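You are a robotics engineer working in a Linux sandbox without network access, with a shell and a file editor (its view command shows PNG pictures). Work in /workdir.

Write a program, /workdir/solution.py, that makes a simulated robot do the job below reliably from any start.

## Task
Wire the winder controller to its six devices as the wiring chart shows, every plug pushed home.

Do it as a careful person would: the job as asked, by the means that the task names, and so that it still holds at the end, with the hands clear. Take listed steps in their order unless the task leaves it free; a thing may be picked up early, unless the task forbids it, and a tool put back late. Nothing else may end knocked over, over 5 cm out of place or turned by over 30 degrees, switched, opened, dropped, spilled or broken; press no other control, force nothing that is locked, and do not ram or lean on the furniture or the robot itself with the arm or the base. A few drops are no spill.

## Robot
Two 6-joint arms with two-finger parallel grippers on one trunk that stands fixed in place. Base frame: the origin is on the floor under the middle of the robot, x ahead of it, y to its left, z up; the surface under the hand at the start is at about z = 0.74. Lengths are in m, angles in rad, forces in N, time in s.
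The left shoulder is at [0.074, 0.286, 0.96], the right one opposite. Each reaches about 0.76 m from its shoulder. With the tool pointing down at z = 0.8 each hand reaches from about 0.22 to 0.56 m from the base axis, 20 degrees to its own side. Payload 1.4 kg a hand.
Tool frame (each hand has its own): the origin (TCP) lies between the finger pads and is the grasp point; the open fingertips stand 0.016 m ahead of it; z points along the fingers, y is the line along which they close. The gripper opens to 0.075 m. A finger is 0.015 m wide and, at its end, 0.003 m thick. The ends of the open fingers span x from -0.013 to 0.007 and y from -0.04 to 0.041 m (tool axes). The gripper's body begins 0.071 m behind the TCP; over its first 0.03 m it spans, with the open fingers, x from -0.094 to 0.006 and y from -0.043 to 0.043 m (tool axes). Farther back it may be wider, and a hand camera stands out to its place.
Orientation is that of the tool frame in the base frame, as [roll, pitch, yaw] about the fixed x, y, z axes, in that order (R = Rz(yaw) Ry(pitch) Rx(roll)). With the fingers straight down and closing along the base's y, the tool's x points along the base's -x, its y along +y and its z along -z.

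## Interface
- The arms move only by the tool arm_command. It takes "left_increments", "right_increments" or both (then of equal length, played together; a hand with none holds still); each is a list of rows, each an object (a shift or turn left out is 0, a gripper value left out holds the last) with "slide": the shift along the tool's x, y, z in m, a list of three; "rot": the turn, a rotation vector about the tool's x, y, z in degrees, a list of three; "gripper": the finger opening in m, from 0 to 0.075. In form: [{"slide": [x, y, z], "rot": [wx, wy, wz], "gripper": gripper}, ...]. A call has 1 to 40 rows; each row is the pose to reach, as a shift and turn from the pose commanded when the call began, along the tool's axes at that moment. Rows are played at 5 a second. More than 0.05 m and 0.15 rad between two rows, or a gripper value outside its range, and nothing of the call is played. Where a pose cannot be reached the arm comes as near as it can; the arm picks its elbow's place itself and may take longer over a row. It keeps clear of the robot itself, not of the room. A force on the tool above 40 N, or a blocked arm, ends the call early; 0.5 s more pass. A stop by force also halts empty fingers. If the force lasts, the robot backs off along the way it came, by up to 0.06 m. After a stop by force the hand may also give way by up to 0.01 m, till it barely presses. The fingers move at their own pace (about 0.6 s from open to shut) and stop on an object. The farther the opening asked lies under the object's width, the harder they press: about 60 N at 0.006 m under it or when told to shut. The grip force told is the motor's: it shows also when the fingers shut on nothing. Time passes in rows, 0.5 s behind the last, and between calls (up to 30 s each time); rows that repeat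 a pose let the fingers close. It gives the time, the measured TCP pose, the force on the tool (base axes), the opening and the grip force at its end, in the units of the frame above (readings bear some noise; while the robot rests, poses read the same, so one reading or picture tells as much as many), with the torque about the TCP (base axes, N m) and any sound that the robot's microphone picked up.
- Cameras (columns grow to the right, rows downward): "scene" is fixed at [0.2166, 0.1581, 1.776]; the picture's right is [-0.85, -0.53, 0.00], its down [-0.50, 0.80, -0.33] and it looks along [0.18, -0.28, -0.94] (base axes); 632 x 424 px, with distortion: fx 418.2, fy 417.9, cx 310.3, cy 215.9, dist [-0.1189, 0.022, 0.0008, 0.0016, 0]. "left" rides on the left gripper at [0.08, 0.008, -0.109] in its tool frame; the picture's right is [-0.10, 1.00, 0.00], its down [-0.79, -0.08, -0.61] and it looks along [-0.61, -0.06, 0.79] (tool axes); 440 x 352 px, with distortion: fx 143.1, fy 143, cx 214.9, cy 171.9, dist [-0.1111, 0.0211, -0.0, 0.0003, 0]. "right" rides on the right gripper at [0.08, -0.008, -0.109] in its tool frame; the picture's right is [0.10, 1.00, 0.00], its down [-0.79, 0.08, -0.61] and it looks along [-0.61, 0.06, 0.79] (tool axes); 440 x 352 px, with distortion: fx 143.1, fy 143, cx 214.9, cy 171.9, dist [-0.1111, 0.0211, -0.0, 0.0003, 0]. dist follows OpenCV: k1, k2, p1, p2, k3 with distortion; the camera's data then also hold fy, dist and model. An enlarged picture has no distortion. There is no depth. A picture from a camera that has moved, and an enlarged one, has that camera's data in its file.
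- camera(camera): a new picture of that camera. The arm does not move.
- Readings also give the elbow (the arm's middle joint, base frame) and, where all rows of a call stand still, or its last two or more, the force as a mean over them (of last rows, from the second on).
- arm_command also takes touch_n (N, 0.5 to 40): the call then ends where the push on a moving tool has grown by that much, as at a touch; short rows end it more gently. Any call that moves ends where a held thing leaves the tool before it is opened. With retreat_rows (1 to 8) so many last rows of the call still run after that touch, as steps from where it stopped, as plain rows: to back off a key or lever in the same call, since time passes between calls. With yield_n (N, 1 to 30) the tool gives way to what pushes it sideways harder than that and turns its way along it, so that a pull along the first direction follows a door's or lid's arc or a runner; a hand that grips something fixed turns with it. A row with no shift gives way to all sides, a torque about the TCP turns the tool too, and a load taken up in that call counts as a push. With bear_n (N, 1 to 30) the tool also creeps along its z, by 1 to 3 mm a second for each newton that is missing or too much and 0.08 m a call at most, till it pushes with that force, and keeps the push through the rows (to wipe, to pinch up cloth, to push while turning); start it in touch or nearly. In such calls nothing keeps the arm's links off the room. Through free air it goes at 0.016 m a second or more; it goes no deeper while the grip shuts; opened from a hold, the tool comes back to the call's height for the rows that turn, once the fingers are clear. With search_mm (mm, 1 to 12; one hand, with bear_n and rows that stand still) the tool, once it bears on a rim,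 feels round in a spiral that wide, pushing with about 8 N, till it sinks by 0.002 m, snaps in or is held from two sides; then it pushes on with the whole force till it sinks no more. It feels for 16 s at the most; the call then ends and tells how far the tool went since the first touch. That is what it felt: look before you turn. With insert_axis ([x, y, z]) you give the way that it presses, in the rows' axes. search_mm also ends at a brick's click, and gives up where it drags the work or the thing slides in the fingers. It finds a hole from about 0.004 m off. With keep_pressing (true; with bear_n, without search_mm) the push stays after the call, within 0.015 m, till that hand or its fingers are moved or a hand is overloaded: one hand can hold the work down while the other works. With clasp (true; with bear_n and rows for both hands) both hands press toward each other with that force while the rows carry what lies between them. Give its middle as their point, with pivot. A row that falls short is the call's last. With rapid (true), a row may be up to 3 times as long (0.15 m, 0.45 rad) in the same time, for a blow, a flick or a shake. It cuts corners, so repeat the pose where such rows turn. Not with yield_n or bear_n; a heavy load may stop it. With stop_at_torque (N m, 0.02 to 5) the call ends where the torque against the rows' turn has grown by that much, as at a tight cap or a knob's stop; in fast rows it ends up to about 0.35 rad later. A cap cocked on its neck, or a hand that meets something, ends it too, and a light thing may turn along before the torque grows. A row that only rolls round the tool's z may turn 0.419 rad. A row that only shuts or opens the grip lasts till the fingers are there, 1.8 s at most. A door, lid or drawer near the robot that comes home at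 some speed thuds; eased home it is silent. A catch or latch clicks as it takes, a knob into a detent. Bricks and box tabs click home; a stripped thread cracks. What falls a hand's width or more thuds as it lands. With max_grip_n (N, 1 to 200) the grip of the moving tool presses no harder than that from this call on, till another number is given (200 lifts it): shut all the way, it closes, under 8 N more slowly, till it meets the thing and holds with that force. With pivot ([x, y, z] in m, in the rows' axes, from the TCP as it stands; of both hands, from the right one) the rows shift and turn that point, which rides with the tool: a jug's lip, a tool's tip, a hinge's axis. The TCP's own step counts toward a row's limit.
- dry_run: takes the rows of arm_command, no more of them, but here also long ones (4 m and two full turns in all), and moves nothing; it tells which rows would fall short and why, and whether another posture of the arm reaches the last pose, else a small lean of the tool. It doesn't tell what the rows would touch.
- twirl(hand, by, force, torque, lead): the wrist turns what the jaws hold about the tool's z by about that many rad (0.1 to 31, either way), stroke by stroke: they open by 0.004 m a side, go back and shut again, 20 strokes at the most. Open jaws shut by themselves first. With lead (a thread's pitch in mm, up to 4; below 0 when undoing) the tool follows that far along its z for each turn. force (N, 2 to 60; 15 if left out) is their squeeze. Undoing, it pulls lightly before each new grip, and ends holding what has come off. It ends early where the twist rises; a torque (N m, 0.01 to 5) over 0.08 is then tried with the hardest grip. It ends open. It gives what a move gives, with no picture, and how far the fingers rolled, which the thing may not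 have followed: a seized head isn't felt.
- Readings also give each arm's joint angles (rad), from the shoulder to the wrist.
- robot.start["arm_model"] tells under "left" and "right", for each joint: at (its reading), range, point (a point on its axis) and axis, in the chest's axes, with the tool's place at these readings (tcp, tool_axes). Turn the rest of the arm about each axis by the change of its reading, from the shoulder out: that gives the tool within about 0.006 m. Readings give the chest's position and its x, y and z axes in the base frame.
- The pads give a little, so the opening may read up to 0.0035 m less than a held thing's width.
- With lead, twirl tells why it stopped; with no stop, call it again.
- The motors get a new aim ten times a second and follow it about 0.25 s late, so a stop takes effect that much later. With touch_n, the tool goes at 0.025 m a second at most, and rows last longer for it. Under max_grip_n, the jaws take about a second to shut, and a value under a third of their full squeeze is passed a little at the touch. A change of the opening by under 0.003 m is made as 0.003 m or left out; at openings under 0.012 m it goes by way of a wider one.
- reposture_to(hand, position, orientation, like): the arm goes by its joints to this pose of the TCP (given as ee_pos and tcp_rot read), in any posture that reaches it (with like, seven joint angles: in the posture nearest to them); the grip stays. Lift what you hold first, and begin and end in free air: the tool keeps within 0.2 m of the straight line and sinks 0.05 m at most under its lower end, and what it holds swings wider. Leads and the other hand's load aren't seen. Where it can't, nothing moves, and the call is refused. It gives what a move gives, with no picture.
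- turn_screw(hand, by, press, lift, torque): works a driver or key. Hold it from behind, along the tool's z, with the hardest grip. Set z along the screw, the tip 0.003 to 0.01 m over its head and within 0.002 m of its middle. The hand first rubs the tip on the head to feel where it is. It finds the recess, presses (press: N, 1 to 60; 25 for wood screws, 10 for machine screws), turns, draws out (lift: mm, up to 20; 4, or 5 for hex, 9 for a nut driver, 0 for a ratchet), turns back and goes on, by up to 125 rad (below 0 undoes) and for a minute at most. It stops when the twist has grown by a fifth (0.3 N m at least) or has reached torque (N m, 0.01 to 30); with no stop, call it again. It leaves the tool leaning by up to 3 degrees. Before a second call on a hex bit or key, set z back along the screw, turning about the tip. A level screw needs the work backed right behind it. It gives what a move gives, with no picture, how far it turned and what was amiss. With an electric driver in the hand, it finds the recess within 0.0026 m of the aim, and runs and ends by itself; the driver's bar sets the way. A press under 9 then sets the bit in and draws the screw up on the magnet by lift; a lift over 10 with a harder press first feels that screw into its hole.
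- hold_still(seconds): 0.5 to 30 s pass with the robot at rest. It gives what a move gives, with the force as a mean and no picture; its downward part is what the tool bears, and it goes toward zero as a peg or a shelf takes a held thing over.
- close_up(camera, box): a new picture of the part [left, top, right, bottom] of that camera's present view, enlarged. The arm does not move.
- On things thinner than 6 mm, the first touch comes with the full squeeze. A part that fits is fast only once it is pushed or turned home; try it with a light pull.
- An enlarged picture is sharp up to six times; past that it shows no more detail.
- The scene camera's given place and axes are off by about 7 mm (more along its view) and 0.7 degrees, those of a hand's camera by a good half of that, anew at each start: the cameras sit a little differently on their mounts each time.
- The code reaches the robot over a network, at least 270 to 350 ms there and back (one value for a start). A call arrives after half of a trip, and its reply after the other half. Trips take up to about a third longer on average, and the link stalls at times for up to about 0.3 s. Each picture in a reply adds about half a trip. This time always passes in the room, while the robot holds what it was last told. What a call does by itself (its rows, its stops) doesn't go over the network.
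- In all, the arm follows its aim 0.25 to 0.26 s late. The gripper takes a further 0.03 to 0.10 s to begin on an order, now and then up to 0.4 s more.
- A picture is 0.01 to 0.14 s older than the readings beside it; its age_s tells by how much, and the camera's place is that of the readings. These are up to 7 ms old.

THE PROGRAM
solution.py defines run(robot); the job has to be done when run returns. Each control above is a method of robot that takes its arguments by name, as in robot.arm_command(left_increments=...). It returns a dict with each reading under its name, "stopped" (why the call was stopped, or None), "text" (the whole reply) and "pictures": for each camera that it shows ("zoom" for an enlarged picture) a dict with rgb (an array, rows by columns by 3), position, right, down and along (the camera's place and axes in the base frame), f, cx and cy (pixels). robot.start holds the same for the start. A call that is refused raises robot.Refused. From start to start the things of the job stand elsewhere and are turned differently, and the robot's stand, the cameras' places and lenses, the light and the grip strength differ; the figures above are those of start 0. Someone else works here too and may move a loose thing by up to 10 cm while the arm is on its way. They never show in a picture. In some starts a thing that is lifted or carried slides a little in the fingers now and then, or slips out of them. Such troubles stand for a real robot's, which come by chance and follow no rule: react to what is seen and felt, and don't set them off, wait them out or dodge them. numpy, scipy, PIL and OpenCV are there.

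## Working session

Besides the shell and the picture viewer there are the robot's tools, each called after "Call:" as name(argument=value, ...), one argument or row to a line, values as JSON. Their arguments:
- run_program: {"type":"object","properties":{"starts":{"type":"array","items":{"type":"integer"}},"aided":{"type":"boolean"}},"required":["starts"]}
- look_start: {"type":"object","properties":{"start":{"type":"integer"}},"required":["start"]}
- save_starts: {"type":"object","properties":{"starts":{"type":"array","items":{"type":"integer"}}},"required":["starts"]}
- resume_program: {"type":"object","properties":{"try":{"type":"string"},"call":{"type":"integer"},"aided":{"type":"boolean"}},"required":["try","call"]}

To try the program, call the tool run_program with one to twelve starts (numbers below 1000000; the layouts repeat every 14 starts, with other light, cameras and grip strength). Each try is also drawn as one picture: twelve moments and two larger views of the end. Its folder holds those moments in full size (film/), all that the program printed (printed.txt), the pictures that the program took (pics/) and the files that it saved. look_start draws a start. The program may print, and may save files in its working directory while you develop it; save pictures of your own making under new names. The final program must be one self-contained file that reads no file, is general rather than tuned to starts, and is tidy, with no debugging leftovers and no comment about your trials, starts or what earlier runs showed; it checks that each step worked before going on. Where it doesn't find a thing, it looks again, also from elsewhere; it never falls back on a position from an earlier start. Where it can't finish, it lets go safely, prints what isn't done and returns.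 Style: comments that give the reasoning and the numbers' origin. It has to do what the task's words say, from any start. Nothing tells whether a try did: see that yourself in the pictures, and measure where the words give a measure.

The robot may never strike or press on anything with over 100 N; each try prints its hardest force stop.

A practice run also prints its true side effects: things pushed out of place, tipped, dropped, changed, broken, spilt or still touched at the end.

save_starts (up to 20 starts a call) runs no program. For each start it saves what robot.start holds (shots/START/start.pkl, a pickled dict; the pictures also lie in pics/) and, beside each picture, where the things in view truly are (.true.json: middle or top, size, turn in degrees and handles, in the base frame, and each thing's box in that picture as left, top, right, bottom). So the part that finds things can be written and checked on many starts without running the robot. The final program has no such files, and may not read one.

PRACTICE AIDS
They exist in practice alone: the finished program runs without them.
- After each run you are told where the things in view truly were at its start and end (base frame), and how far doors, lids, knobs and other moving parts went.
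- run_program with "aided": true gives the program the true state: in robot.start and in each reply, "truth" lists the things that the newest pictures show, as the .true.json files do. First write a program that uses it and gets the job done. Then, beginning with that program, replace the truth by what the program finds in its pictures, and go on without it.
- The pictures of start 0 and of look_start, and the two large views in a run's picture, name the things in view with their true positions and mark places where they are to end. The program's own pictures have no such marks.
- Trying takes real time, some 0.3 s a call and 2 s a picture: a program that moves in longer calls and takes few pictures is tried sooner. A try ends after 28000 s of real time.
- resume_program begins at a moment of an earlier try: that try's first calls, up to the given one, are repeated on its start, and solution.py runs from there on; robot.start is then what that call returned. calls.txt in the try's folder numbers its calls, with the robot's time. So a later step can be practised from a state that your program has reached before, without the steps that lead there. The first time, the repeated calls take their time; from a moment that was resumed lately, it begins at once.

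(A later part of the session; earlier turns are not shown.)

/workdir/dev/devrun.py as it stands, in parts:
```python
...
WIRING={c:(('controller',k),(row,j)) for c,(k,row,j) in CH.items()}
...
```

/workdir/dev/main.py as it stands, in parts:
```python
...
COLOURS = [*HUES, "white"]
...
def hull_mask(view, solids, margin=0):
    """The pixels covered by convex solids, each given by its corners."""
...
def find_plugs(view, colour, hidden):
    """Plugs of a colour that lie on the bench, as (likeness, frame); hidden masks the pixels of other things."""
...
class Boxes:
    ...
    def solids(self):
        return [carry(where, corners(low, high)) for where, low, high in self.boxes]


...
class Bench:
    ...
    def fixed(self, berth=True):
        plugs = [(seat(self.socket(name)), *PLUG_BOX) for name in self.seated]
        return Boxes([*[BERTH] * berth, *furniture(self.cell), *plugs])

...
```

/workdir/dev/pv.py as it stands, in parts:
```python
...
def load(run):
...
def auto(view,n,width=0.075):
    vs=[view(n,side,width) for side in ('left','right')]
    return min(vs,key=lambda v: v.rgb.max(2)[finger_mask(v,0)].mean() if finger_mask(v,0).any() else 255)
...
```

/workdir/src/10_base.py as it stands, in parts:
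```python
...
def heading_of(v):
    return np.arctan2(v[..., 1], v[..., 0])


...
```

```bash
cd /workdir; cat dev/t90.py; echo ------; cat dev/t88.py; echo -----; cat dev/pv.py; cat dev/build.sh; ls runs; ls dev/first
```

```text
from pv import *
J,view=load('040_start125'); J.search=lambda *a:None
J.cell.chart=ck.load('/workdir/dev/first/L13.ck',None).cell.chart
J.seated={n:c for c in COLOURS if c!='purple' for n in WIRING[c]}; J.lying={c:[] for c in COLOURS}; J.setbacks['purple']=3
for ns in ((290,292,294,296,298,301,303,305,307),(309,311,313,315,317,319,321),(323,325,327,329,331,333,335,337,339)):
    replay_looks(J,view,ns)
    print([v.arm.side[0] for v,h in J.top_views],[(np.round(p[:3,3],3),round(math.degrees(heading_of(p[:3,0])))) for p in J.lying['purple']],J.crossings,len(J.cords['purple']))
    for hold,at_plug,length in J.holds('purple'):
        print('  hold',np.round(hold[:3,3],3),at_plug,round(length,2),[round(J.take_costs(a,'purple',hold,GRASPS if at_plug else CORD_GRASPS).min(),1) for a in J.arms])
    s=J.next_step(); print('->',s and (type(s).__name__,s.cost,s.arm.side))
ck.save(J,'/workdir/dev/first/stall125')
------
# the order that the planner would take on each layout, if every step went well
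from devrun import *
import main,io,contextlib,time
main.DEBUG=lambda *a,**k:None
verbose='-v' in sys.argv
for L in [a for a in sys.argv[1:] if a!='-v']:
    J=fresh(ck.load(f'/workdir/dev/first/L{L}.ck',None)); J.search=lambda *a:None; J.pushes={}
    C=inverse(J.cell.row_frame('controller')); out=[]
    edge={c:round(0.32+min([carry(C,p[:3,3])[0] for p in J.lying[c]]+[np.percentile(carry(C,J.cords[c])[:,0],3) if len(J.cords[c]) else 0]),3) for c in COLOURS}
    while any(J.empty(c) for c in COLOURS):
        with contextlib.redirect_stdout(sys.stdout if verbose else io.StringIO()): s=J.next_step()
        if s is None: out.append('NONE'); break
        out.append(f"{s.colour}{'' if isinstance(s,Connection) else '*'} {s.cost:.0f}{s.arm.side[0]}")
        if verbose: print(' ->',out[-1])
        for name in J.wiring[s.colour]: J.seated[name]=s.colour
        J.lying[s.colour]=[]; J.cords[s.colour]=final_loop(*J.homes(s.colour)); J.setbacks.clear()
    print(L,' | '.join(out),'   edge',{c:float(v) for c,v in edge.items() if v<0.1},flush=True)
-----
"""Rebuilds the views of a try that left no log."""
from devrun import *
import main,glob,json
from PIL import Image
main.DEBUG=lambda *a,**k:None
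class Fake:
    class Refused(Exception): pass
    def __init__(s,run):
        s.start=pickle.load(open(f'/workdir/shots/{run.split("start")[1]}/start.pkl','rb'))
        calls=[l.split() for l in open(f'/workdir/runs/{run}/calls.txt') if 'close_up' in l]
        s.files=dict(zip([int(c[0]) for c in calls],sorted(glob.glob(f'/workdir/runs/{run}/pics/*_zoom.png'))))
        s.order=[n for n in s.files if not (n+1 in s.files and s.picture(n)['f']==s.picture(n+1)['f'])]; s.k=0; s.state=dict(s.start); s.arms={side:Arm(s,side) for side in ('left','right')}
    def picture(s,n):
        p=json.load(open(s.files[n][:-3]+'json')); p['rgb']=np.array(Image.open(s.files[n]).convert('RGB')); return p
    def put(s,side,reading):
        s.state[side+'_ee_pos']=reading[:3,3]; s.state[side+'_tcp_rot']=Rotation.from_matrix(reading[:3,:3]).as_euler('xyz')
        s.state[side+'_joint angles']=np.insert(s.arms[side].chain.solve(reading)[0],2,0)
    def arm_command(s,**kw):
        (key,rows),=kw.items(); side=key.split('_')[0]; a=s.arms[side]
        a.command=a.command@pose(turn(np.radians(rows[-1]['rot'])),rows[-1]['slide'])
        seen=View(s.picture(s.order[s.k])).camera@inverse(a.mount)
        s.put(side,seen if gap(seen,a.command)[0]<0.03 else a.command); return dict(s.state,stopped=None)
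    def close_up(s,camera,box):
        s.k+=1; return {'pictures':{'zoom':s.picture(s.order[s.k-1])}}
def load(run):
    R=Fake(run); J=Job(R)
    orig=Arm.take_bearings
    def tb(arm,share=1.0): orig(arm,share); R.arms[arm.side].command=arm.command.copy()
    Arm.take_bearings=tb; J.survey(); Arm.take_bearings=orig
    J.wiring=WIRING
    def view(n,side,width=0.075):
        arm=getattr(J,side); v=View(R.picture(n)); reading=v.camera@inverse(arm.mount); joints=arm.chain.solve(reading)[0]
        v.arm,v.width=arm,width; v.state=v.camera,joints,np.zeros(6),arm.chain.levers(joints); arm.place(v); return v
    return J,view
def auto(view,n,width=0.075):
    vs=[view(n,side,width) for side in ('left','right')]
    return min(vs,key=lambda v: v.rgb.max(2)[finger_mask(v,0)].mean() if finger_mask(v,0).any() else 255)
def replay_looks(J,view,ns):
    J.top_views=[]
    for n in ns:
        v=auto(view,n); J.note_plugs(v); J.top_views.append((v,J.hidden(v)))
    J.note_cords()
#!/bin/sh
cd /workdir; python - <<'PY'
import glob
parts=[open(f).read().strip('\n') for f in sorted(glob.glob('src/*.py'))]
s='\n\n\n'.join(parts)+'\n'
open('dev/main.py','w').write(s)
open('dev/final.py','w').write(''.join(l for l in s.splitlines(True) if not l.rstrip().endswith('# dbg')))
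PY
002_start0
003_start0
004_start0
004_start3
005_start0
006_start0
006_start8
007_start0
007_start3
007_start5
007_start9
008_start10
008_start2
009_start0
010_start0
011_start0
012_start0
013_start0
014_start0
015_start0
015_start5
016_start0
017_start0
018_start0
019_start0
020_start0
020_start5
021_start0
022_start0
023_start15
023_start18
024_start17
024_start24
025_start24
026_start24
027_start24
028_start24
029_start17
030_start101
030_start105
031_start107
031_start98
032_start100
032_start108
032_start112
032_start119
033_start100
033_start119
034_start103
034_start104
034_start106
034_start121
035_start121
036_start121
037_start103
037_start111
038_start100
038_start103
038_start104
038_start111
039_start109
039_start110
040_start102
040_start117
040_start125
040_start99
L0.ck
L1.ck
L10.ck
L11.ck
L12.ck
L13.ck
L2.ck
L3.ck
L4.ck
L5.ck
L6.ck
L7.ck
L8.ck
L9.ck
stall125.ck
```

```bash
cd /workdir; cat src/10_base.py src/50_space.py
```

```text
"""Wires the winder controller to its six devices as the wiring chart shows.

1. Both hand cameras look at the three rows of sockets. The rings printed round them give the sockets' places,
   and also calibrate the arms, whose readings are off by some degrees.
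2. The chart is read: each row's colour, and its device's name, which is compared with the labels on the devices.
3. Lead by lead, pictures from above show the loose plugs and the cords, and the lead, hand and grasp with the most
   room are chosen. The lead is hoisted clear by one plug and laid down on top of the others, so that its second
   plug can be taken too. Before each push the hand's camera sees pin and hole together; a snap tells that it is home.
4. Every socket is looked at. A plug that stands out is pushed again, and one that is missing is plugged in anew.

Lengths are in m, angles in rad and forces in N unless said otherwise. Poses are 4 x 4 matrices in the base frame.
"""
import functools
import itertools
import sys, traceback  # dbg
import math
from collections import Counter, namedtuple

import cv2
import numpy as np
from scipy.ndimage import map_coordinates
from scipy.optimize import linear_sum_assignment
from scipy.sparse.csgraph import dijkstra, minimum_spanning_tree
from scipy.spatial.distance import cdist
from scipy.spatial.transform import Rotation

rad = math.radians
AHEAD, ACROSS, UP = np.eye(3)

# ---- Sizes of the parts (m), measured in enlarged pictures -------------------------------
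BENCH_Z = 0.74
SOCKET_Z = 0.782                                   # all sockets are level, 42 mm over the bench
# The three rows of sockets: how many, how far apart, and the radius of the ring printed round each.
ROW_COUNT = {"controller": 6, "left": 3, "right": 3}
ROW_PITCH = {"controller": 0.06, "left": 0.09, "right": 0.09}
RING_RADIUS = {"controller": 0.0132, "left": 0.0177, "right": 0.0177}
# A plug along its axis, from its middle: cone, coloured barrel, nut, pin.
TAIL, BARREL_REAR, BARREL_FRONT, NUT_FRONT, PIN_TIP = -0.028, -0.018, 0.008, 0.016, 0.028
CORD_RADIUS, CONE_RADII, BARREL_RADIUS, NUT_RADIUS, PIN_RADIUS = 0.0022, (0.0035, 0.006), 0.008, 0.0087, 0.0049
LEAD_SPAN = 0.466                                  # between the middles of a taut lead's plugs
LYING_Z = BENCH_Z + 0.0083                         # axis of a plug that lies on its nut's flat
# Sections of a finger in the tool frame: z, front x, rear x, thickness.
FINGER = np.array([[16, -6, 4, 3], [4, -15, 6, 5], [-10, -28, 7, 9], [-35, -51, 7, 25], [-50, -80, 7, 33],
                   [-62, -94, 7, 38]]) / 1000
APEX_SPREAD = 0.0034                               # the fingers' apexes are this much farther apart than the opening
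FULL_OPEN = 0.075


class Trouble(Exception):
    """A step did not work; the message says which."""


class Caught(Trouble):
    """A lead holds the hand back."""


# ---- Geometry: these work on single vectors and 4 x 4 poses, and on arrays of them -----------
def norm(v):
    return np.linalg.norm(v, axis=-1)


def unit(v):
    return v / norm(v)[..., None]


def dot(a, b):
    return (a * b).sum(-1)


def apply(rotation, v):
    return (rotation @ np.asarray(v)[..., None])[..., 0]


def turn(axis, angle=1.0):
    """Rotation matrix for a turn about the axis by its length times the angle."""
    vector = np.asarray(angle, float)[..., None] * axis
    return Rotation.from_rotvec(vector.reshape(-1, 3)).as_matrix().reshape(*vector.shape, 3)


def turn_vector(matrix):
    return Rotation.from_matrix(matrix).as_rotvec()


def wrap(angle):
    return (angle + math.pi) % (2 * math.pi) - math.pi


def level(heading):
    return np.stack([np.cos(heading), np.sin(heading), np.zeros_like(heading)], -1)


def flat(v):
    return v * [1, 1, 0]


def heading_of(v):
    return np.arctan2(v[..., 1], v[..., 0])


def angle_about(axis, a, b):
    """The turn about the axis that brings a in line with b."""
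    return np.arctan2(dot(axis, np.cross(a, b)), dot(a, b) - dot(a, axis) * dot(b, axis))


def pose(rotation, position):
    t = np.zeros(np.broadcast_shapes(np.shape(rotation)[:-2], np.shape(position)[:-1]) + (4, 4))
    t[..., :3, :3], t[..., :3, 3], t[..., 3, 3] = rotation, position, 1
    return t


def inverse(t):
    back = np.swapaxes(t[..., :3, :3], -1, -2)
    return pose(back, -apply(back, t[..., :3, 3]))


def carry(t, points):
    return apply(t[..., :3, :3], points) + t[..., :3, 3]


def shifted(t, shift):
    return pose(t[..., :3, :3], t[..., :3, 3] + shift)


def between(a, b, share):
    rotation = turn(turn_vector(b[:3, :3] @ a[:3, :3].T), share) @ a[:3, :3]
    return pose(rotation, a[:3, 3] + np.multiply.outer(share, b[:3, 3] - a[:3, 3]))


def gap(a, b):
    """Distance and angle between two poses."""
    return norm(a[:3, 3] - b[:3, 3]), norm(turn_vector(a[:3, :3] @ b[:3, :3].T))


def frame(middle, axis):
    """The frame of a plug or socket: x along its axis, y level."""
    across = unit(np.cross(UP, axis))
    return pose(np.stack([axis, across, np.cross(axis, across)], -1), middle)


def corners(low, high):
    return np.array(list(itertools.product(*zip(low, high))), float)


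def tool_axes(heading, tilt):
    """Fingers down and tilted forward along the heading, the camera behind them."""
    return turn(UP, heading) @ turn(ACROSS, math.pi - np.asarray(tilt))


def fit_numbers(misfits, numbers, rounds=8):
    """Gauss-Newton on misfits that are 1 at their usual size; those beyond 2 count less and less."""
    for k in range(rounds):
        now = misfits(numbers)
        slopes = np.column_stack([misfits(numbers + 1e-6 * change) - now for change in np.eye(len(numbers))]) / 1e-6
        weight = (1 + (now / 2) ** 2) ** (-0.5 if k else 0.0)
        numbers = numbers - np.linalg.solve((slopes.T * weight) @ slopes + np.eye(len(numbers)), (slopes.T * weight) @ now)
    return numbers


class Chain:
    """An arm's kinematics: a base turn, three parallel pitch joints and two wrist joints that cross."""
    JOINTS = [0, 1, 3, 4, 5, 6]                    # the third of the seven readings is a dummy

    def __init__(self, start, side):
        model = start["arm_model"][side]
        chest = pose(np.array(start["chest axes"]).T, start["chest position"])
        self.zero, self.limits, point, axis = (np.array(model[key])[self.JOINTS]
                                               for key in ("at", "range", "point", "axis"))
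        self.point, self.axis = carry(chest, point), unit(apply(chest[:3, :3], axis))
        self.tool = chest @ pose(Rotation.from_matrix(np.array(model["tool_axes"]).T).as_matrix(), model["tcp"])
        self.wrist = self.point[4] + self.axis[4] * dot(self.point[5] - self.point[4], self.axis[4])
        self.wrist_in_tool = carry(inverse(self.tool), self.wrist)

    def forward(self, joints):
        rotations = turn(self.axis, joints - self.zero)
        links = pose(rotations, self.point - apply(rotations, self.point))
        tool = self.tool
        for k in range(5, -1, -1):
            tool = links[..., k, :, :] @ tool
        return tool

    def levers(self, joints):
        """How far (m) the hand's weight, 0.1 m up the gripper, hangs out from each joint's axis."""
        heights = carry(self.forward(joints[..., None, :] + 1e-4 * np.eye(7, 6)), [-0.04, 0.0, -0.1])[..., 2]
        return (heights[..., :6] - heights[..., 6:]) / 1e-4

    def solve(self, tool):
        """Joint angles for a tool pose, and the elbow's bend (below 0: out of reach)."""
        axis, point, pitch = self.axis, self.point, self.axis[1]
        wrist = carry(tool, self.wrist_in_tool)
        base = angle_about(axis[0], self.wrist - point[0], wrist - point[0])
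        undo = turn(axis[0], -base)
        rest = undo @ tool[..., :3, :3] @ self.tool[:3, :3].T
        # The wrist's swing alone takes the last axis out of the arm's plane.
        swing = np.arcsin(np.clip(dot(pitch, rest @ axis[5]), -1, 1)) - math.asin(pitch @ axis[5])
        swing = swing * np.sign(np.linalg.det([pitch, axis[4], axis[5]]))
        swung = turn(axis[4], swing)
        total = angle_about(pitch, swung @ axis[5], rest @ axis[5])
        pitched = turn(pitch, total)
        spin = angle_about(axis[5], axis[4], np.swapaxes(pitched @ swung, -1, -2) @ rest @ axis[4])
        # Upper arm and forearm make a triangle with the line from the shoulder to the fourth joint.
        line = apply(undo, wrist - point[0]) + point[0] - pitched @ (self.wrist - point[3]) - point[1]
        upper, fore = point[2] - point[1], point[3] - point[2]
        cosine = (dot(line, line) - upper @ upper - fore @ fore) / (2 * norm(upper) * norm(fore))
        bend = np.arccos(np.clip(cosine, -1, 1))
        elbow = bend - angle_about(pitch, upper, fore)
        shoulder = angle_about(pitch, upper + turn(pitch, elbow) @ fore, line)
        joints = self.zero + np.stack([base, shoulder, elbow, wrap(total - shoulder - elbow), swing, spin], -1)
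        joints[..., 5] = wrap(joints[..., 5])
        return joints, np.where(cosine < 1, bend, 1 - cosine)


class View:
    """A picture, with the camera's pose (axes: right, down, along) in the base frame."""

    def __init__(self, picture):
        self.rgb = picture["rgb"].astype(np.float32)
        self.f = picture["f"]
        self.centre = np.array([picture["cx"], picture["cy"]])
        self.dist = np.array(picture.get("dist", np.zeros(5)), float)
        axes = np.column_stack([picture[key] for key in ("right", "down", "along")])
        self.camera = pose(Rotation.from_matrix(axes).as_matrix(), picture["position"])

    @property
    def eye(self):
        return self.camera[:3, 3]

    def project(self, points):
        local = (np.asarray(points) - self.eye) @ self.camera[:3, :3]
        slope = local[..., :2] / np.maximum(local[..., 2:], 1e-3)
        square = (slope ** 2).sum(-1, keepdims=True)
        return self.centre + self.f * slope * (1 + self.dist[0] * square + self.dist[1] * square ** 2)

    def rays(self, pixels):
        """Lines of sight in the camera's own axes (for enlarged pictures, which have no distortion)."""
        slope = (np.asarray(pixels, float) - self.centre) / self.f
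        return unit(np.concatenate([slope, np.ones_like(slope[..., :1])], -1))

    def on_level(self, pixels, height):
        rays = self.rays(pixels) @ self.camera[:3, :3].T
        return self.eye + rays * (height - self.eye[2]) / np.minimum(rays[..., 2:], -1e-3)

    def inside(self, pixels, margin=0):
        size = np.array(self.rgb.shape[1::-1])
        return ((pixels >= margin) & (pixels <= size - 1 - margin)).all(-1)

    def pixel_size(self, point):
        """Off the camera's axis things are drawn larger, by the cosine one way and by its square the other."""
        sight = point - self.eye
        return norm(sight) * np.abs(unit(sight) @ self.camera[:3, 2]) ** 1.5 / self.f


def sample(image, pixels):
    """Bilinear values of a grey or colour image."""
    where = [pixels[..., 1], pixels[..., 0]]
    if image.ndim == 2:
        return map_coordinates(image, where, order=1, mode="nearest")
    return np.stack([sample(image[..., k], pixels) for k in range(image.shape[2])], -1)


# ---- Room to move, and ways to hold a plug -------------------------------------------------
def hand_points(arm, opening):
    """Points on the outside of a hand, in its tool frame: fingers, body, wrist, and the camera on its stick."""
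    sections = finger_sections(opening)
    fingers = np.linspace(sections[:, :-1], sections[:, 1:], 3, endpoint=False)
    body = list(itertools.product(np.linspace(-0.094, 0.006, 6), (-0.043, 0, 0.043), (-0.071, -0.1)))
    wrist = [(0.04 * math.cos(angle) - 0.044, 0.04 * math.sin(angle), z) for angle in CIRCLE[::6] for z in (-0.13, -0.17)]
    camera = arm.mount[:3, 3] + corners([-0.012] * 3, [0.012] * 3)
    stick = np.linspace([0.0, 0.0, -0.112], arm.mount[:3, 3], 5)
    return np.concatenate([np.reshape(part, (-1, 3)) for part in (fingers, sections[:, -1], body, wrist, camera, stick)])


def hand_boxes(arm, opening):
    """The same hand as boxes, the gap between its fingers included, to hold against thin things."""
    steps = np.linspace(FINGER[0, 0], FINGER[-1, 0], 8)
    front, rear, thick = (np.interp(-(steps[1:] + steps[:-1]) / 2, -FINGER[:, 0], FINGER[:, k]) for k in (1, 2, 3))
    side = opening / 2 + thick
    boxes = [*zip(zip(front, -side, steps[1:]), zip(rear, side, steps[:-1])),
             ((-0.094, -0.043, -0.17), (0.006, 0.043, steps[-1])),
             (arm.mount[:3, 3] - (0.08, 0.012, 0.012), arm.mount[:3, 3] + 0.012)]
    return Boxes([(np.eye(4), low, high) for low, high in boxes])


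class Boxes:
    """Obstacles, each a frame with a box's low and high corner in it."""

    def __init__(self, boxes):
        self.boxes = boxes

    def clearance(self, tools, points, margins=0.0):
        """For each pose, the least distance from the points that ride with it to any box; 50 mm at the most."""
        world = carry(tools[..., None, :, :], points)
        least = np.full(world.shape[:-2], 0.05)
        for where, low, high in self.boxes if world.size else []:
            local = (world - where[:3, 3]) @ where[:3, :3]
            beyond = np.maximum(low - local, local - high)
            deepest = np.maximum(np.maximum(beyond[..., 0], beyond[..., 1]), beyond[..., 2])
            if deepest.min() < 0.05:
                least = np.minimum(least, (np.where(deepest > 0, norm(np.maximum(beyond, 0)), deepest) - margins).min(-1))
        return least

    def solids(self):
        return [carry(where, corners(low, high)) for where, low, high in self.boxes]


def furniture(cell):
    """The controller, the chart behind it and the devices, measured in pictures squared up to their faces."""
    floor, boxes = BENCH_Z - SOCKET_Z, []
    if cell.chart is not None:
        boxes.append((cell.chart, (-0.03, -0.18, BENCH_Z - CHART_FOOT_Z), (0.25, 0.245, 0.28)))
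    elif "controller" in cell.rows:                # wherever it may stand
        boxes.append((cell.row_frame("controller"), (0.05, -0.4, floor), (0.4, 0.4, 0.35)))
    for row in cell.rows:
        if row == "controller":
            boxes += [(cell.row_frame(row), (0, -0.188, floor), (0.066, 0.188, 0.055)),
                      (cell.row_frame(row), (0, -0.215, floor), (0.066, 0.215, floor + 0.003))]
        else:
            for socket in cell.sockets(row):
                boxes += [(socket, (0, -0.027, floor), (0.09, 0.027, 0.027)),
                          (socket, (-0.002, -0.039, floor), (0.1, 0.039, floor + 0.007))]
    return boxes


# The trunk overhangs the bench's near edge. The robot stops a hand whose place, as read, comes into these boxes
# (sounded out with dry_run): the trunk's plate and the shoulders' seats. A hand on its way gives them a wide berth.
TRUNK = Boxes([(np.eye(4), (-0.2, -0.46, 0.795), (0.164, 0.46, 0.865)),
               *((np.eye(4), (-0.2, y - 0.06, 0.82), (0.174, y + 0.06, 0.89)) for y in (-0.286, 0.286))])
BERTH = np.eye(4), (-0.2, -0.46, 0.77), (0.185, 0.46, 0.89)
PLUG_BOX = (TAIL + 0.004, -0.008, -0.008), (PIN_TIP - 0.002, 0.008, 0.008)
PLUG_POINTS = surface([TAIL, BARREL_REAR, NUT_FRONT, PIN_TIP], [0.0035, 0.008, 0.0087, 0.005], CIRCLE[::12])
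PAD_MIDDLE = -0.009                                # the pads lie on the barrel's rear two thirds


def rolled(angle):
    return pose(turn(AHEAD, angle), np.zeros(3))


def back_by(distance):
    return pose(np.eye(3), np.multiply.outer(-np.asarray(distance), AHEAD))


def seat(socket):
    """The frame of a plug that is home: its nut bears on the face."""
    return socket @ back_by(NUT_FRONT)


class Grasp:
    """A way to take a lying plug. The hand is tilted along the plug, and may be rolled round it to get past a
    wall, or be turned off its line (the closing fingers square it up), or face it from the pin's side."""

    def __init__(self, tilt, roll, swing, flipped):
        self.tilt, self.roll, self.swing, self.flipped = rad(tilt), rad(roll), rad(swing), flipped
        self.opening = 2 * (BARREL_RADIUS / math.cos(self.swing) + 0.012 * math.tan(abs(self.swing)) + 0.0045)
        self.narrow = 2 * BARREL_RADIUS + 0.002
        # How far the tips can reach past the plug's axis with the lower one 1 mm off the bench.
        self.depth = ((LYING_Z - BENCH_Z - 0.001 - (self.opening / 2 + 0.002) * math.sin(abs(self.roll)))
                      / math.cos(self.roll))
        axes = tool_axes(0.0, self.tilt)
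        front, rear = (apply(axes, FINGER[:3, [k, 3, 0]] * [1, 0, 1]) for k in (1, 2))
        height = rear[0, 2] + self.depth
        front = np.r_[rear[:1], front]
        middle = sum(np.interp(height, edge[:, 2], edge[:, 0]) for edge in (front, rear)) / 2
        hold = pose(turn(UP, math.pi * flipped), np.zeros(3)) @ pose(axes, [-middle, 0, -height])
        self.hold = back_by(-PAD_MIDDLE) @ hold                                  # the tool in the held plug's frame
        askew = pose(turn(UP, self.swing), np.zeros(3)) @ rolled(self.roll)
        self.take = back_by(-PAD_MIDDLE) @ askew @ hold
        self.way = askew[:3, 2]                                                  # the hand comes from there
        self.cost = abs(roll) / 12 + (swing / 12) ** 2 + max(0.0, 0.005 - self.depth) / 0.001


class CordGrasp:
    """A way to take a lying cord with the fingertips. Turned well off its line and tilted backward,
    the hand gets at a cord beside the trunk; the closing fingers kink the cord into line."""
    depth = LYING_Z - BENCH_Z

    def __init__(self, tilt, swing, flipped):
        self.tilt, self.roll, self.swing, self.flipped = rad(tilt), 0.0, rad(swing), flipped
        self.narrow = 2 * ((CORD_RADIUS + 0.0045) / math.cos(self.swing) + 0.006 * math.tan(abs(self.swing)))
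        self.opening = max(self.narrow, 0.025)
        axes = tool_axes(math.pi * flipped, self.tilt)
        lowest = axes @ [FINGER[0, 1 if tilt < 0 else 2], 0, FINGER[0, 0]]
        self.hold = pose(axes, -lowest - self.depth * UP)
        self.take = pose(turn(UP, self.swing), np.zeros(3)) @ self.hold
        self.way = -self.take[:3, 2] if tilt < 0 else UP
        self.cost = 2 + (swing / 25) ** 2


GRASPS = [grasp for options in itertools.product((5, 15, 22, 29, 35, 40), (-22, -15, -8, 0, 8, 15, 22),
                                                 (-24, -12, 0, 12, 24), (False, True))
          if (grasp := Grasp(*options)).depth > 0.0015]
# Tilted backward by 28 degrees, the gripper's body is still 20 mm off the bench.
CORD_GRASPS = [CordGrasp(tilt, swing, flipped) for flipped in (False, True)
               for tilt, swing in ((0, 0), (10, 0), *((-28, side * swing) for side in (1, -1) for swing in (35, 50, 62)))]
HOVER = 0.04 * UP
HANG_BEHIND = 0.03                                 # a hoisted cord curves back this far before it hangs straight
DRAG = 0.05                                        # pulled along for its own length, a plug trails straight behind its cord
LEAD_IN = 0.045                                    # the straight run up to a socket


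def shortfall(value, least, enough, soft=False):
    """A cost: 0 with enough, rising to 4 at the least that will do; under that prohibitive, or if soft 1 more for 5 mm."""
    under = 4 + (least - value) / 0.005 if soft else 100.0
    return np.where(value < least, under, 4 * np.clip((enough - value) / (enough - least), 0, 1) ** 2)


def reach_cost(arm, *tools):
    return shortfall(np.min([arm.room(tool) for tool in tools], 0), 0.04, 0.3)


def hovering(plug, grasp):
    """The tool's pose before it goes down to take something."""
    return plug @ shifted(grasp.take, norm(HOVER) * grasp.way)


def take_costs(arm, plug, grasps, fixed, loose, raised, bold=False):
    """The cost of each grasp for a lying plug, among fixed boxes, loose plugs and the points of raised cords.

    A bold hand may press those cords out of its way.
    """
    tools = plug @ [grasp.take for grasp in grasps]
    costs = reach_cost(arm, tools, shifted(tools, norm(HOVER) * apply(plug[:3, :3], [grasp.way for grasp in grasps])))
    costs += [grasp.cost for grasp in grasps]
    raised = raised[norm(raised - plug[:3, 3]) < 0.19]
    # What lies over the plug would be lifted with it.
    over = Boxes([(plug, (BARREL_REAR - 0.005, -BARREL_RADIUS, -0.01), (PIN_TIP, BARREL_RADIUS, 0.1))])
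    costs += shortfall(over.clearance(np.eye(4), raised), 0.002, 0.012, bold) * (1 + bold)
    for opening in {grasp.opening for grasp in grasps}:
        which = (costs < 50) & [grasp.opening == opening for grasp in grasps]
        points = hand_points(arm, opening)
        # Only the fingertips are placed by sight; the rest of the hand may be off by 3 degrees round them.
        costs[which] += shortfall(fixed.clearance(tools[which], points, 0.05 * norm(points)), -0.001, 0.008)
        if plug[0, 3] < BERTH[2][0] + 0.17 and which.any():
            costs[which] += shortfall(TRUNK.clearance(arm.chain.forward(arm.solve(tools[which])), points), -0.002, 0.015)
        # Other plugs give way, and so does an arch by a few millimetres.
        costs[which] += np.minimum(shortfall(loose.clearance(tools[which], points), -0.002, 0.005), 12)
        costs[which] += 2 * shortfall(hand_boxes(arm, opening).clearance(inverse(tools[which]), raised),
                                      -0.003, 0.012, bold)
    return costs


def push_cost(arm, socket, hold, fixed, rolls=np.radians(np.arange(-35, 36, 5.0))):
    """The least cost of pushing a plug home that is held so, and the roll round the socket that gives it."""
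    rolls = np.atleast_1d(rolls)
    before, home = (seat(socket) @ back_by(distance) @ rolled(rolls) @ hold for distance in (LEAD_IN, 0.0))
    costs = reach_cost(arm, before, home) + np.abs(rolls) / rad(20)
    joints = arm.solve(home)
    aims = joints + arm.winding(joints, inverse(hold)[:3, 3], 25 * socket[:3, 0])
    low, high = arm.chain.limits.T
    costs += shortfall(np.minimum(aims - low, high - aims).min(-1), -0.1, 0.1)
    costs += shortfall(fixed.clearance(home, hand_points(arm, 2 * BARREL_RADIUS)), 0.004, 0.013)
    # Far from the shoulder, its friction lets the hand rise and sink by jerks.
    costs += shortfall(-norm(flat(socket[:3, 3] - arm.chain.point[0])), -0.7, -0.45) * 2
    return costs.min(), rolls[costs.argmin()]


def hoisted(arm, tool, over, length, clear=0.05):
    """Poses that let so much of a lead hang clear over places on the bench.

    For a short length the tool keeps its axes. Higher up the arm gets only with the hand stretched out
    (the more so, the higher), and within about 0.25 to 0.5 m of its shoulder.
    """
    height = BENCH_Z + clear + length
    if length < 0.3:
        return pose(tool[..., :3, :3], flat(over) + height * UP)
    tilt, farthest = (np.interp(height, (1.26, 1.38), ends) for ends in ((rad(80), rad(100)), (0.53, 0.45)))
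    out = flat(over - arm.chain.point[0])
    place = flat(arm.chain.point[0]) + unit(out) * np.clip(norm(out) + HANG_BEHIND, 0.26, farthest)[..., None]
    return pose(tool_axes(heading_of(out), tilt), place + height * UP)


def dragged(home, spots):
    """Where a lead's loose plug ends up that touches down on a spot while the other is taken home."""
    out = flat(spots - home[:3, 3])
    return spots - unit(out) * np.maximum(norm(out) - LEAD_SPAN, 0)[..., None]


def eased(arm, tools):
    """The poses, leaned away from the shoulder and lowered as little as the arm needs; and the cost."""
    lean, drop = np.array(list(itertools.product(np.radians(np.arange(0, 76, 15)), np.arange(0, 0.13, 0.04)))).T
    tools = tools[..., None, :, :]
    out = unit(flat(tools[..., :3, 3] - arm.chain.point[0]))
    options = pose(turn(np.cross(out, UP) * lean[:, None]) @ tools[..., :3, :3], tools[..., :3, 3] - drop[:, None] * UP)
    costs = (lean / rad(60) + drop / 0.02 + 100 * (arm.room(options) < 0.08)
             + 100 * ((options[..., 2, 3] < BENCH_Z + 0.06) & (drop > 0)))
    best = costs.argmin(-1)[..., None, None, None]
    return np.take_along_axis(options, best, -3)[..., 0, :, :], costs.min(-1)
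```

```bash
cd /workdir/dev; cat > t91.py <<'EOF'
from pv import *
J,view=load('040_start125'); J.search=lambda *a:None
J.cell.chart=ck.load('/workdir/dev/first/L13.ck',None).cell.chart
J.seated={n:c for c in COLOURS if c!='purple' for n in WIRING[c]}; J.lying={c:[] for c in COLOURS}; J.setbacks['purple']=3
for ns in ((290,292,294,296,298,301,303,305,307),(309,311,313,315,317,319,321),(323,325,327,329,331,333,335,337,339)):
    for n in ns:
        v=auto(view,n); hidden=hull_mask(v,J.fixed(berth=False).solids(),1)
        print(n,[(round(s,2),np.round(p[:3,3],3).tolist(),round(math.degrees(heading_of(p[:3,0])))) for s,p in find_plugs(v,'purple',hidden)])
    print()
EOF
time python t91.py
```

```text
survey: misfit 0.22 {'controller': [0.482, -0.097, 0.0, -0.008], 'right': [0.336, -0.44, -1.578, -0.003], 'left': [0.334, 0.245, 1.576, -0.001]}
290 [(np.float64(0.54), [0.364, 0.146, 0.748], 90)]
292 []
294 [(np.float64(0.36), [0.362, 0.149, 0.748], 90)]
296 []
298 []
301 []
303 []
305 []
307 []

309 [(np.float64(0.36), [0.376, 0.116, 0.748], 82)]
311 []
313 []
315 []
317 [(np.float64(0.36), [0.361, 0.146, 0.748], 90)]
319 []
321 []

323 [(np.float64(0.44), [0.361, 0.148, 0.748], 82)]
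325 []
327 [(np.float64(0.44), [0.375, 0.116, 0.748], 82)]
329 []
331 [(np.float64(0.3), [0.36, 0.151, 0.748], 82)]
333 []
335 [(np.float64(0.36), [0.36, 0.146, 0.748], 90)]
337 []
339 []

real	0m7.236s
user	0m7.585s
sys	0m0.249s
```

```bash
cd /workdir; rm -rf src_v11; cp -r src src_v11; sh dev/build.sh; cd dev; (time python t88.py 0 1 2 3 4 5 6 > /tmp/o1.txt) 2>/tmp/e1.txt & (python t88.py 7 8 9 10 11 12 13 > /tmp/o2.txt); wait; cat /tmp/o1.txt /tmp/o2.txt /tmp/e1.txt
```

```text
0 blue 3r | white 2r | purple 12r | red 1r | orange 11r | yellow 31r    edge {'red': 0.044, 'orange': 0.067, 'white': 0.001}
1 blue 7r | white 1r | yellow 14r | purple 9r | red 2r | orange 10r    edge {'red': 0.046, 'orange': 0.081, 'white': 0.002}
2 blue 1r | purple 10r | white 7r | red 1r | orange 9r | yellow 18r    edge {'red': 0.055}
3 yellow 9l | purple 9r | white 4r | red 3r | blue* 8r | orange 12r    edge {'red': 0.039}
4 blue 2r | white 2r | orange 5r | yellow 15l | purple 18l | red 5r    edge {'red': 0.029, 'white': 0.0}
5 blue 6r | white 2r | orange 6r | purple 10r | red 6r | yellow 12l    edge {'red': 0.029, 'orange': 0.07}
6 blue 1r | white 0r | red 4r | orange 9r | purple 11r | yellow 18r    edge {'red': 0.031, 'orange': 0.028}
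7 blue 2r | red 3r | purple 12r | white 3r | orange 11r | yellow 20r    edge {'red': 0.031}
8 blue 2r | white 5r | orange 5r | purple 10r | red 5r | yellow 26r    edge {'red': 0.032, 'orange': 0.085, 'white': 0.001}
9 purple 6r | blue 6r | white 1r | orange 8r | yellow 12r | NONE    edge {'red': 0.025, 'orange': 0.067}
10 white 1r | red 1r | orange 7r | purple 11r | yellow 14r | NONE    edge {'red': 0.041, 'white': 0.001}
11 blue 4r | white 2r | red 1r | yellow 14l | purple 18r | orange 10r    edge {'red': 0.035, 'orange': 0.094, 'white': 0.0}
12 blue 3r | white 1r | red 4r | orange 12r | purple 14r | yellow 18r    edge {'red': 0.05, 'orange': 0.099}
13 blue 2r | white 1r | orange 7r | yellow 11r | purple 18l | red 6r    edge {'red': 0.039, 'orange': 0.098}

real	1m13.285s
user	1m11.681s
sys	0m0.600s
```

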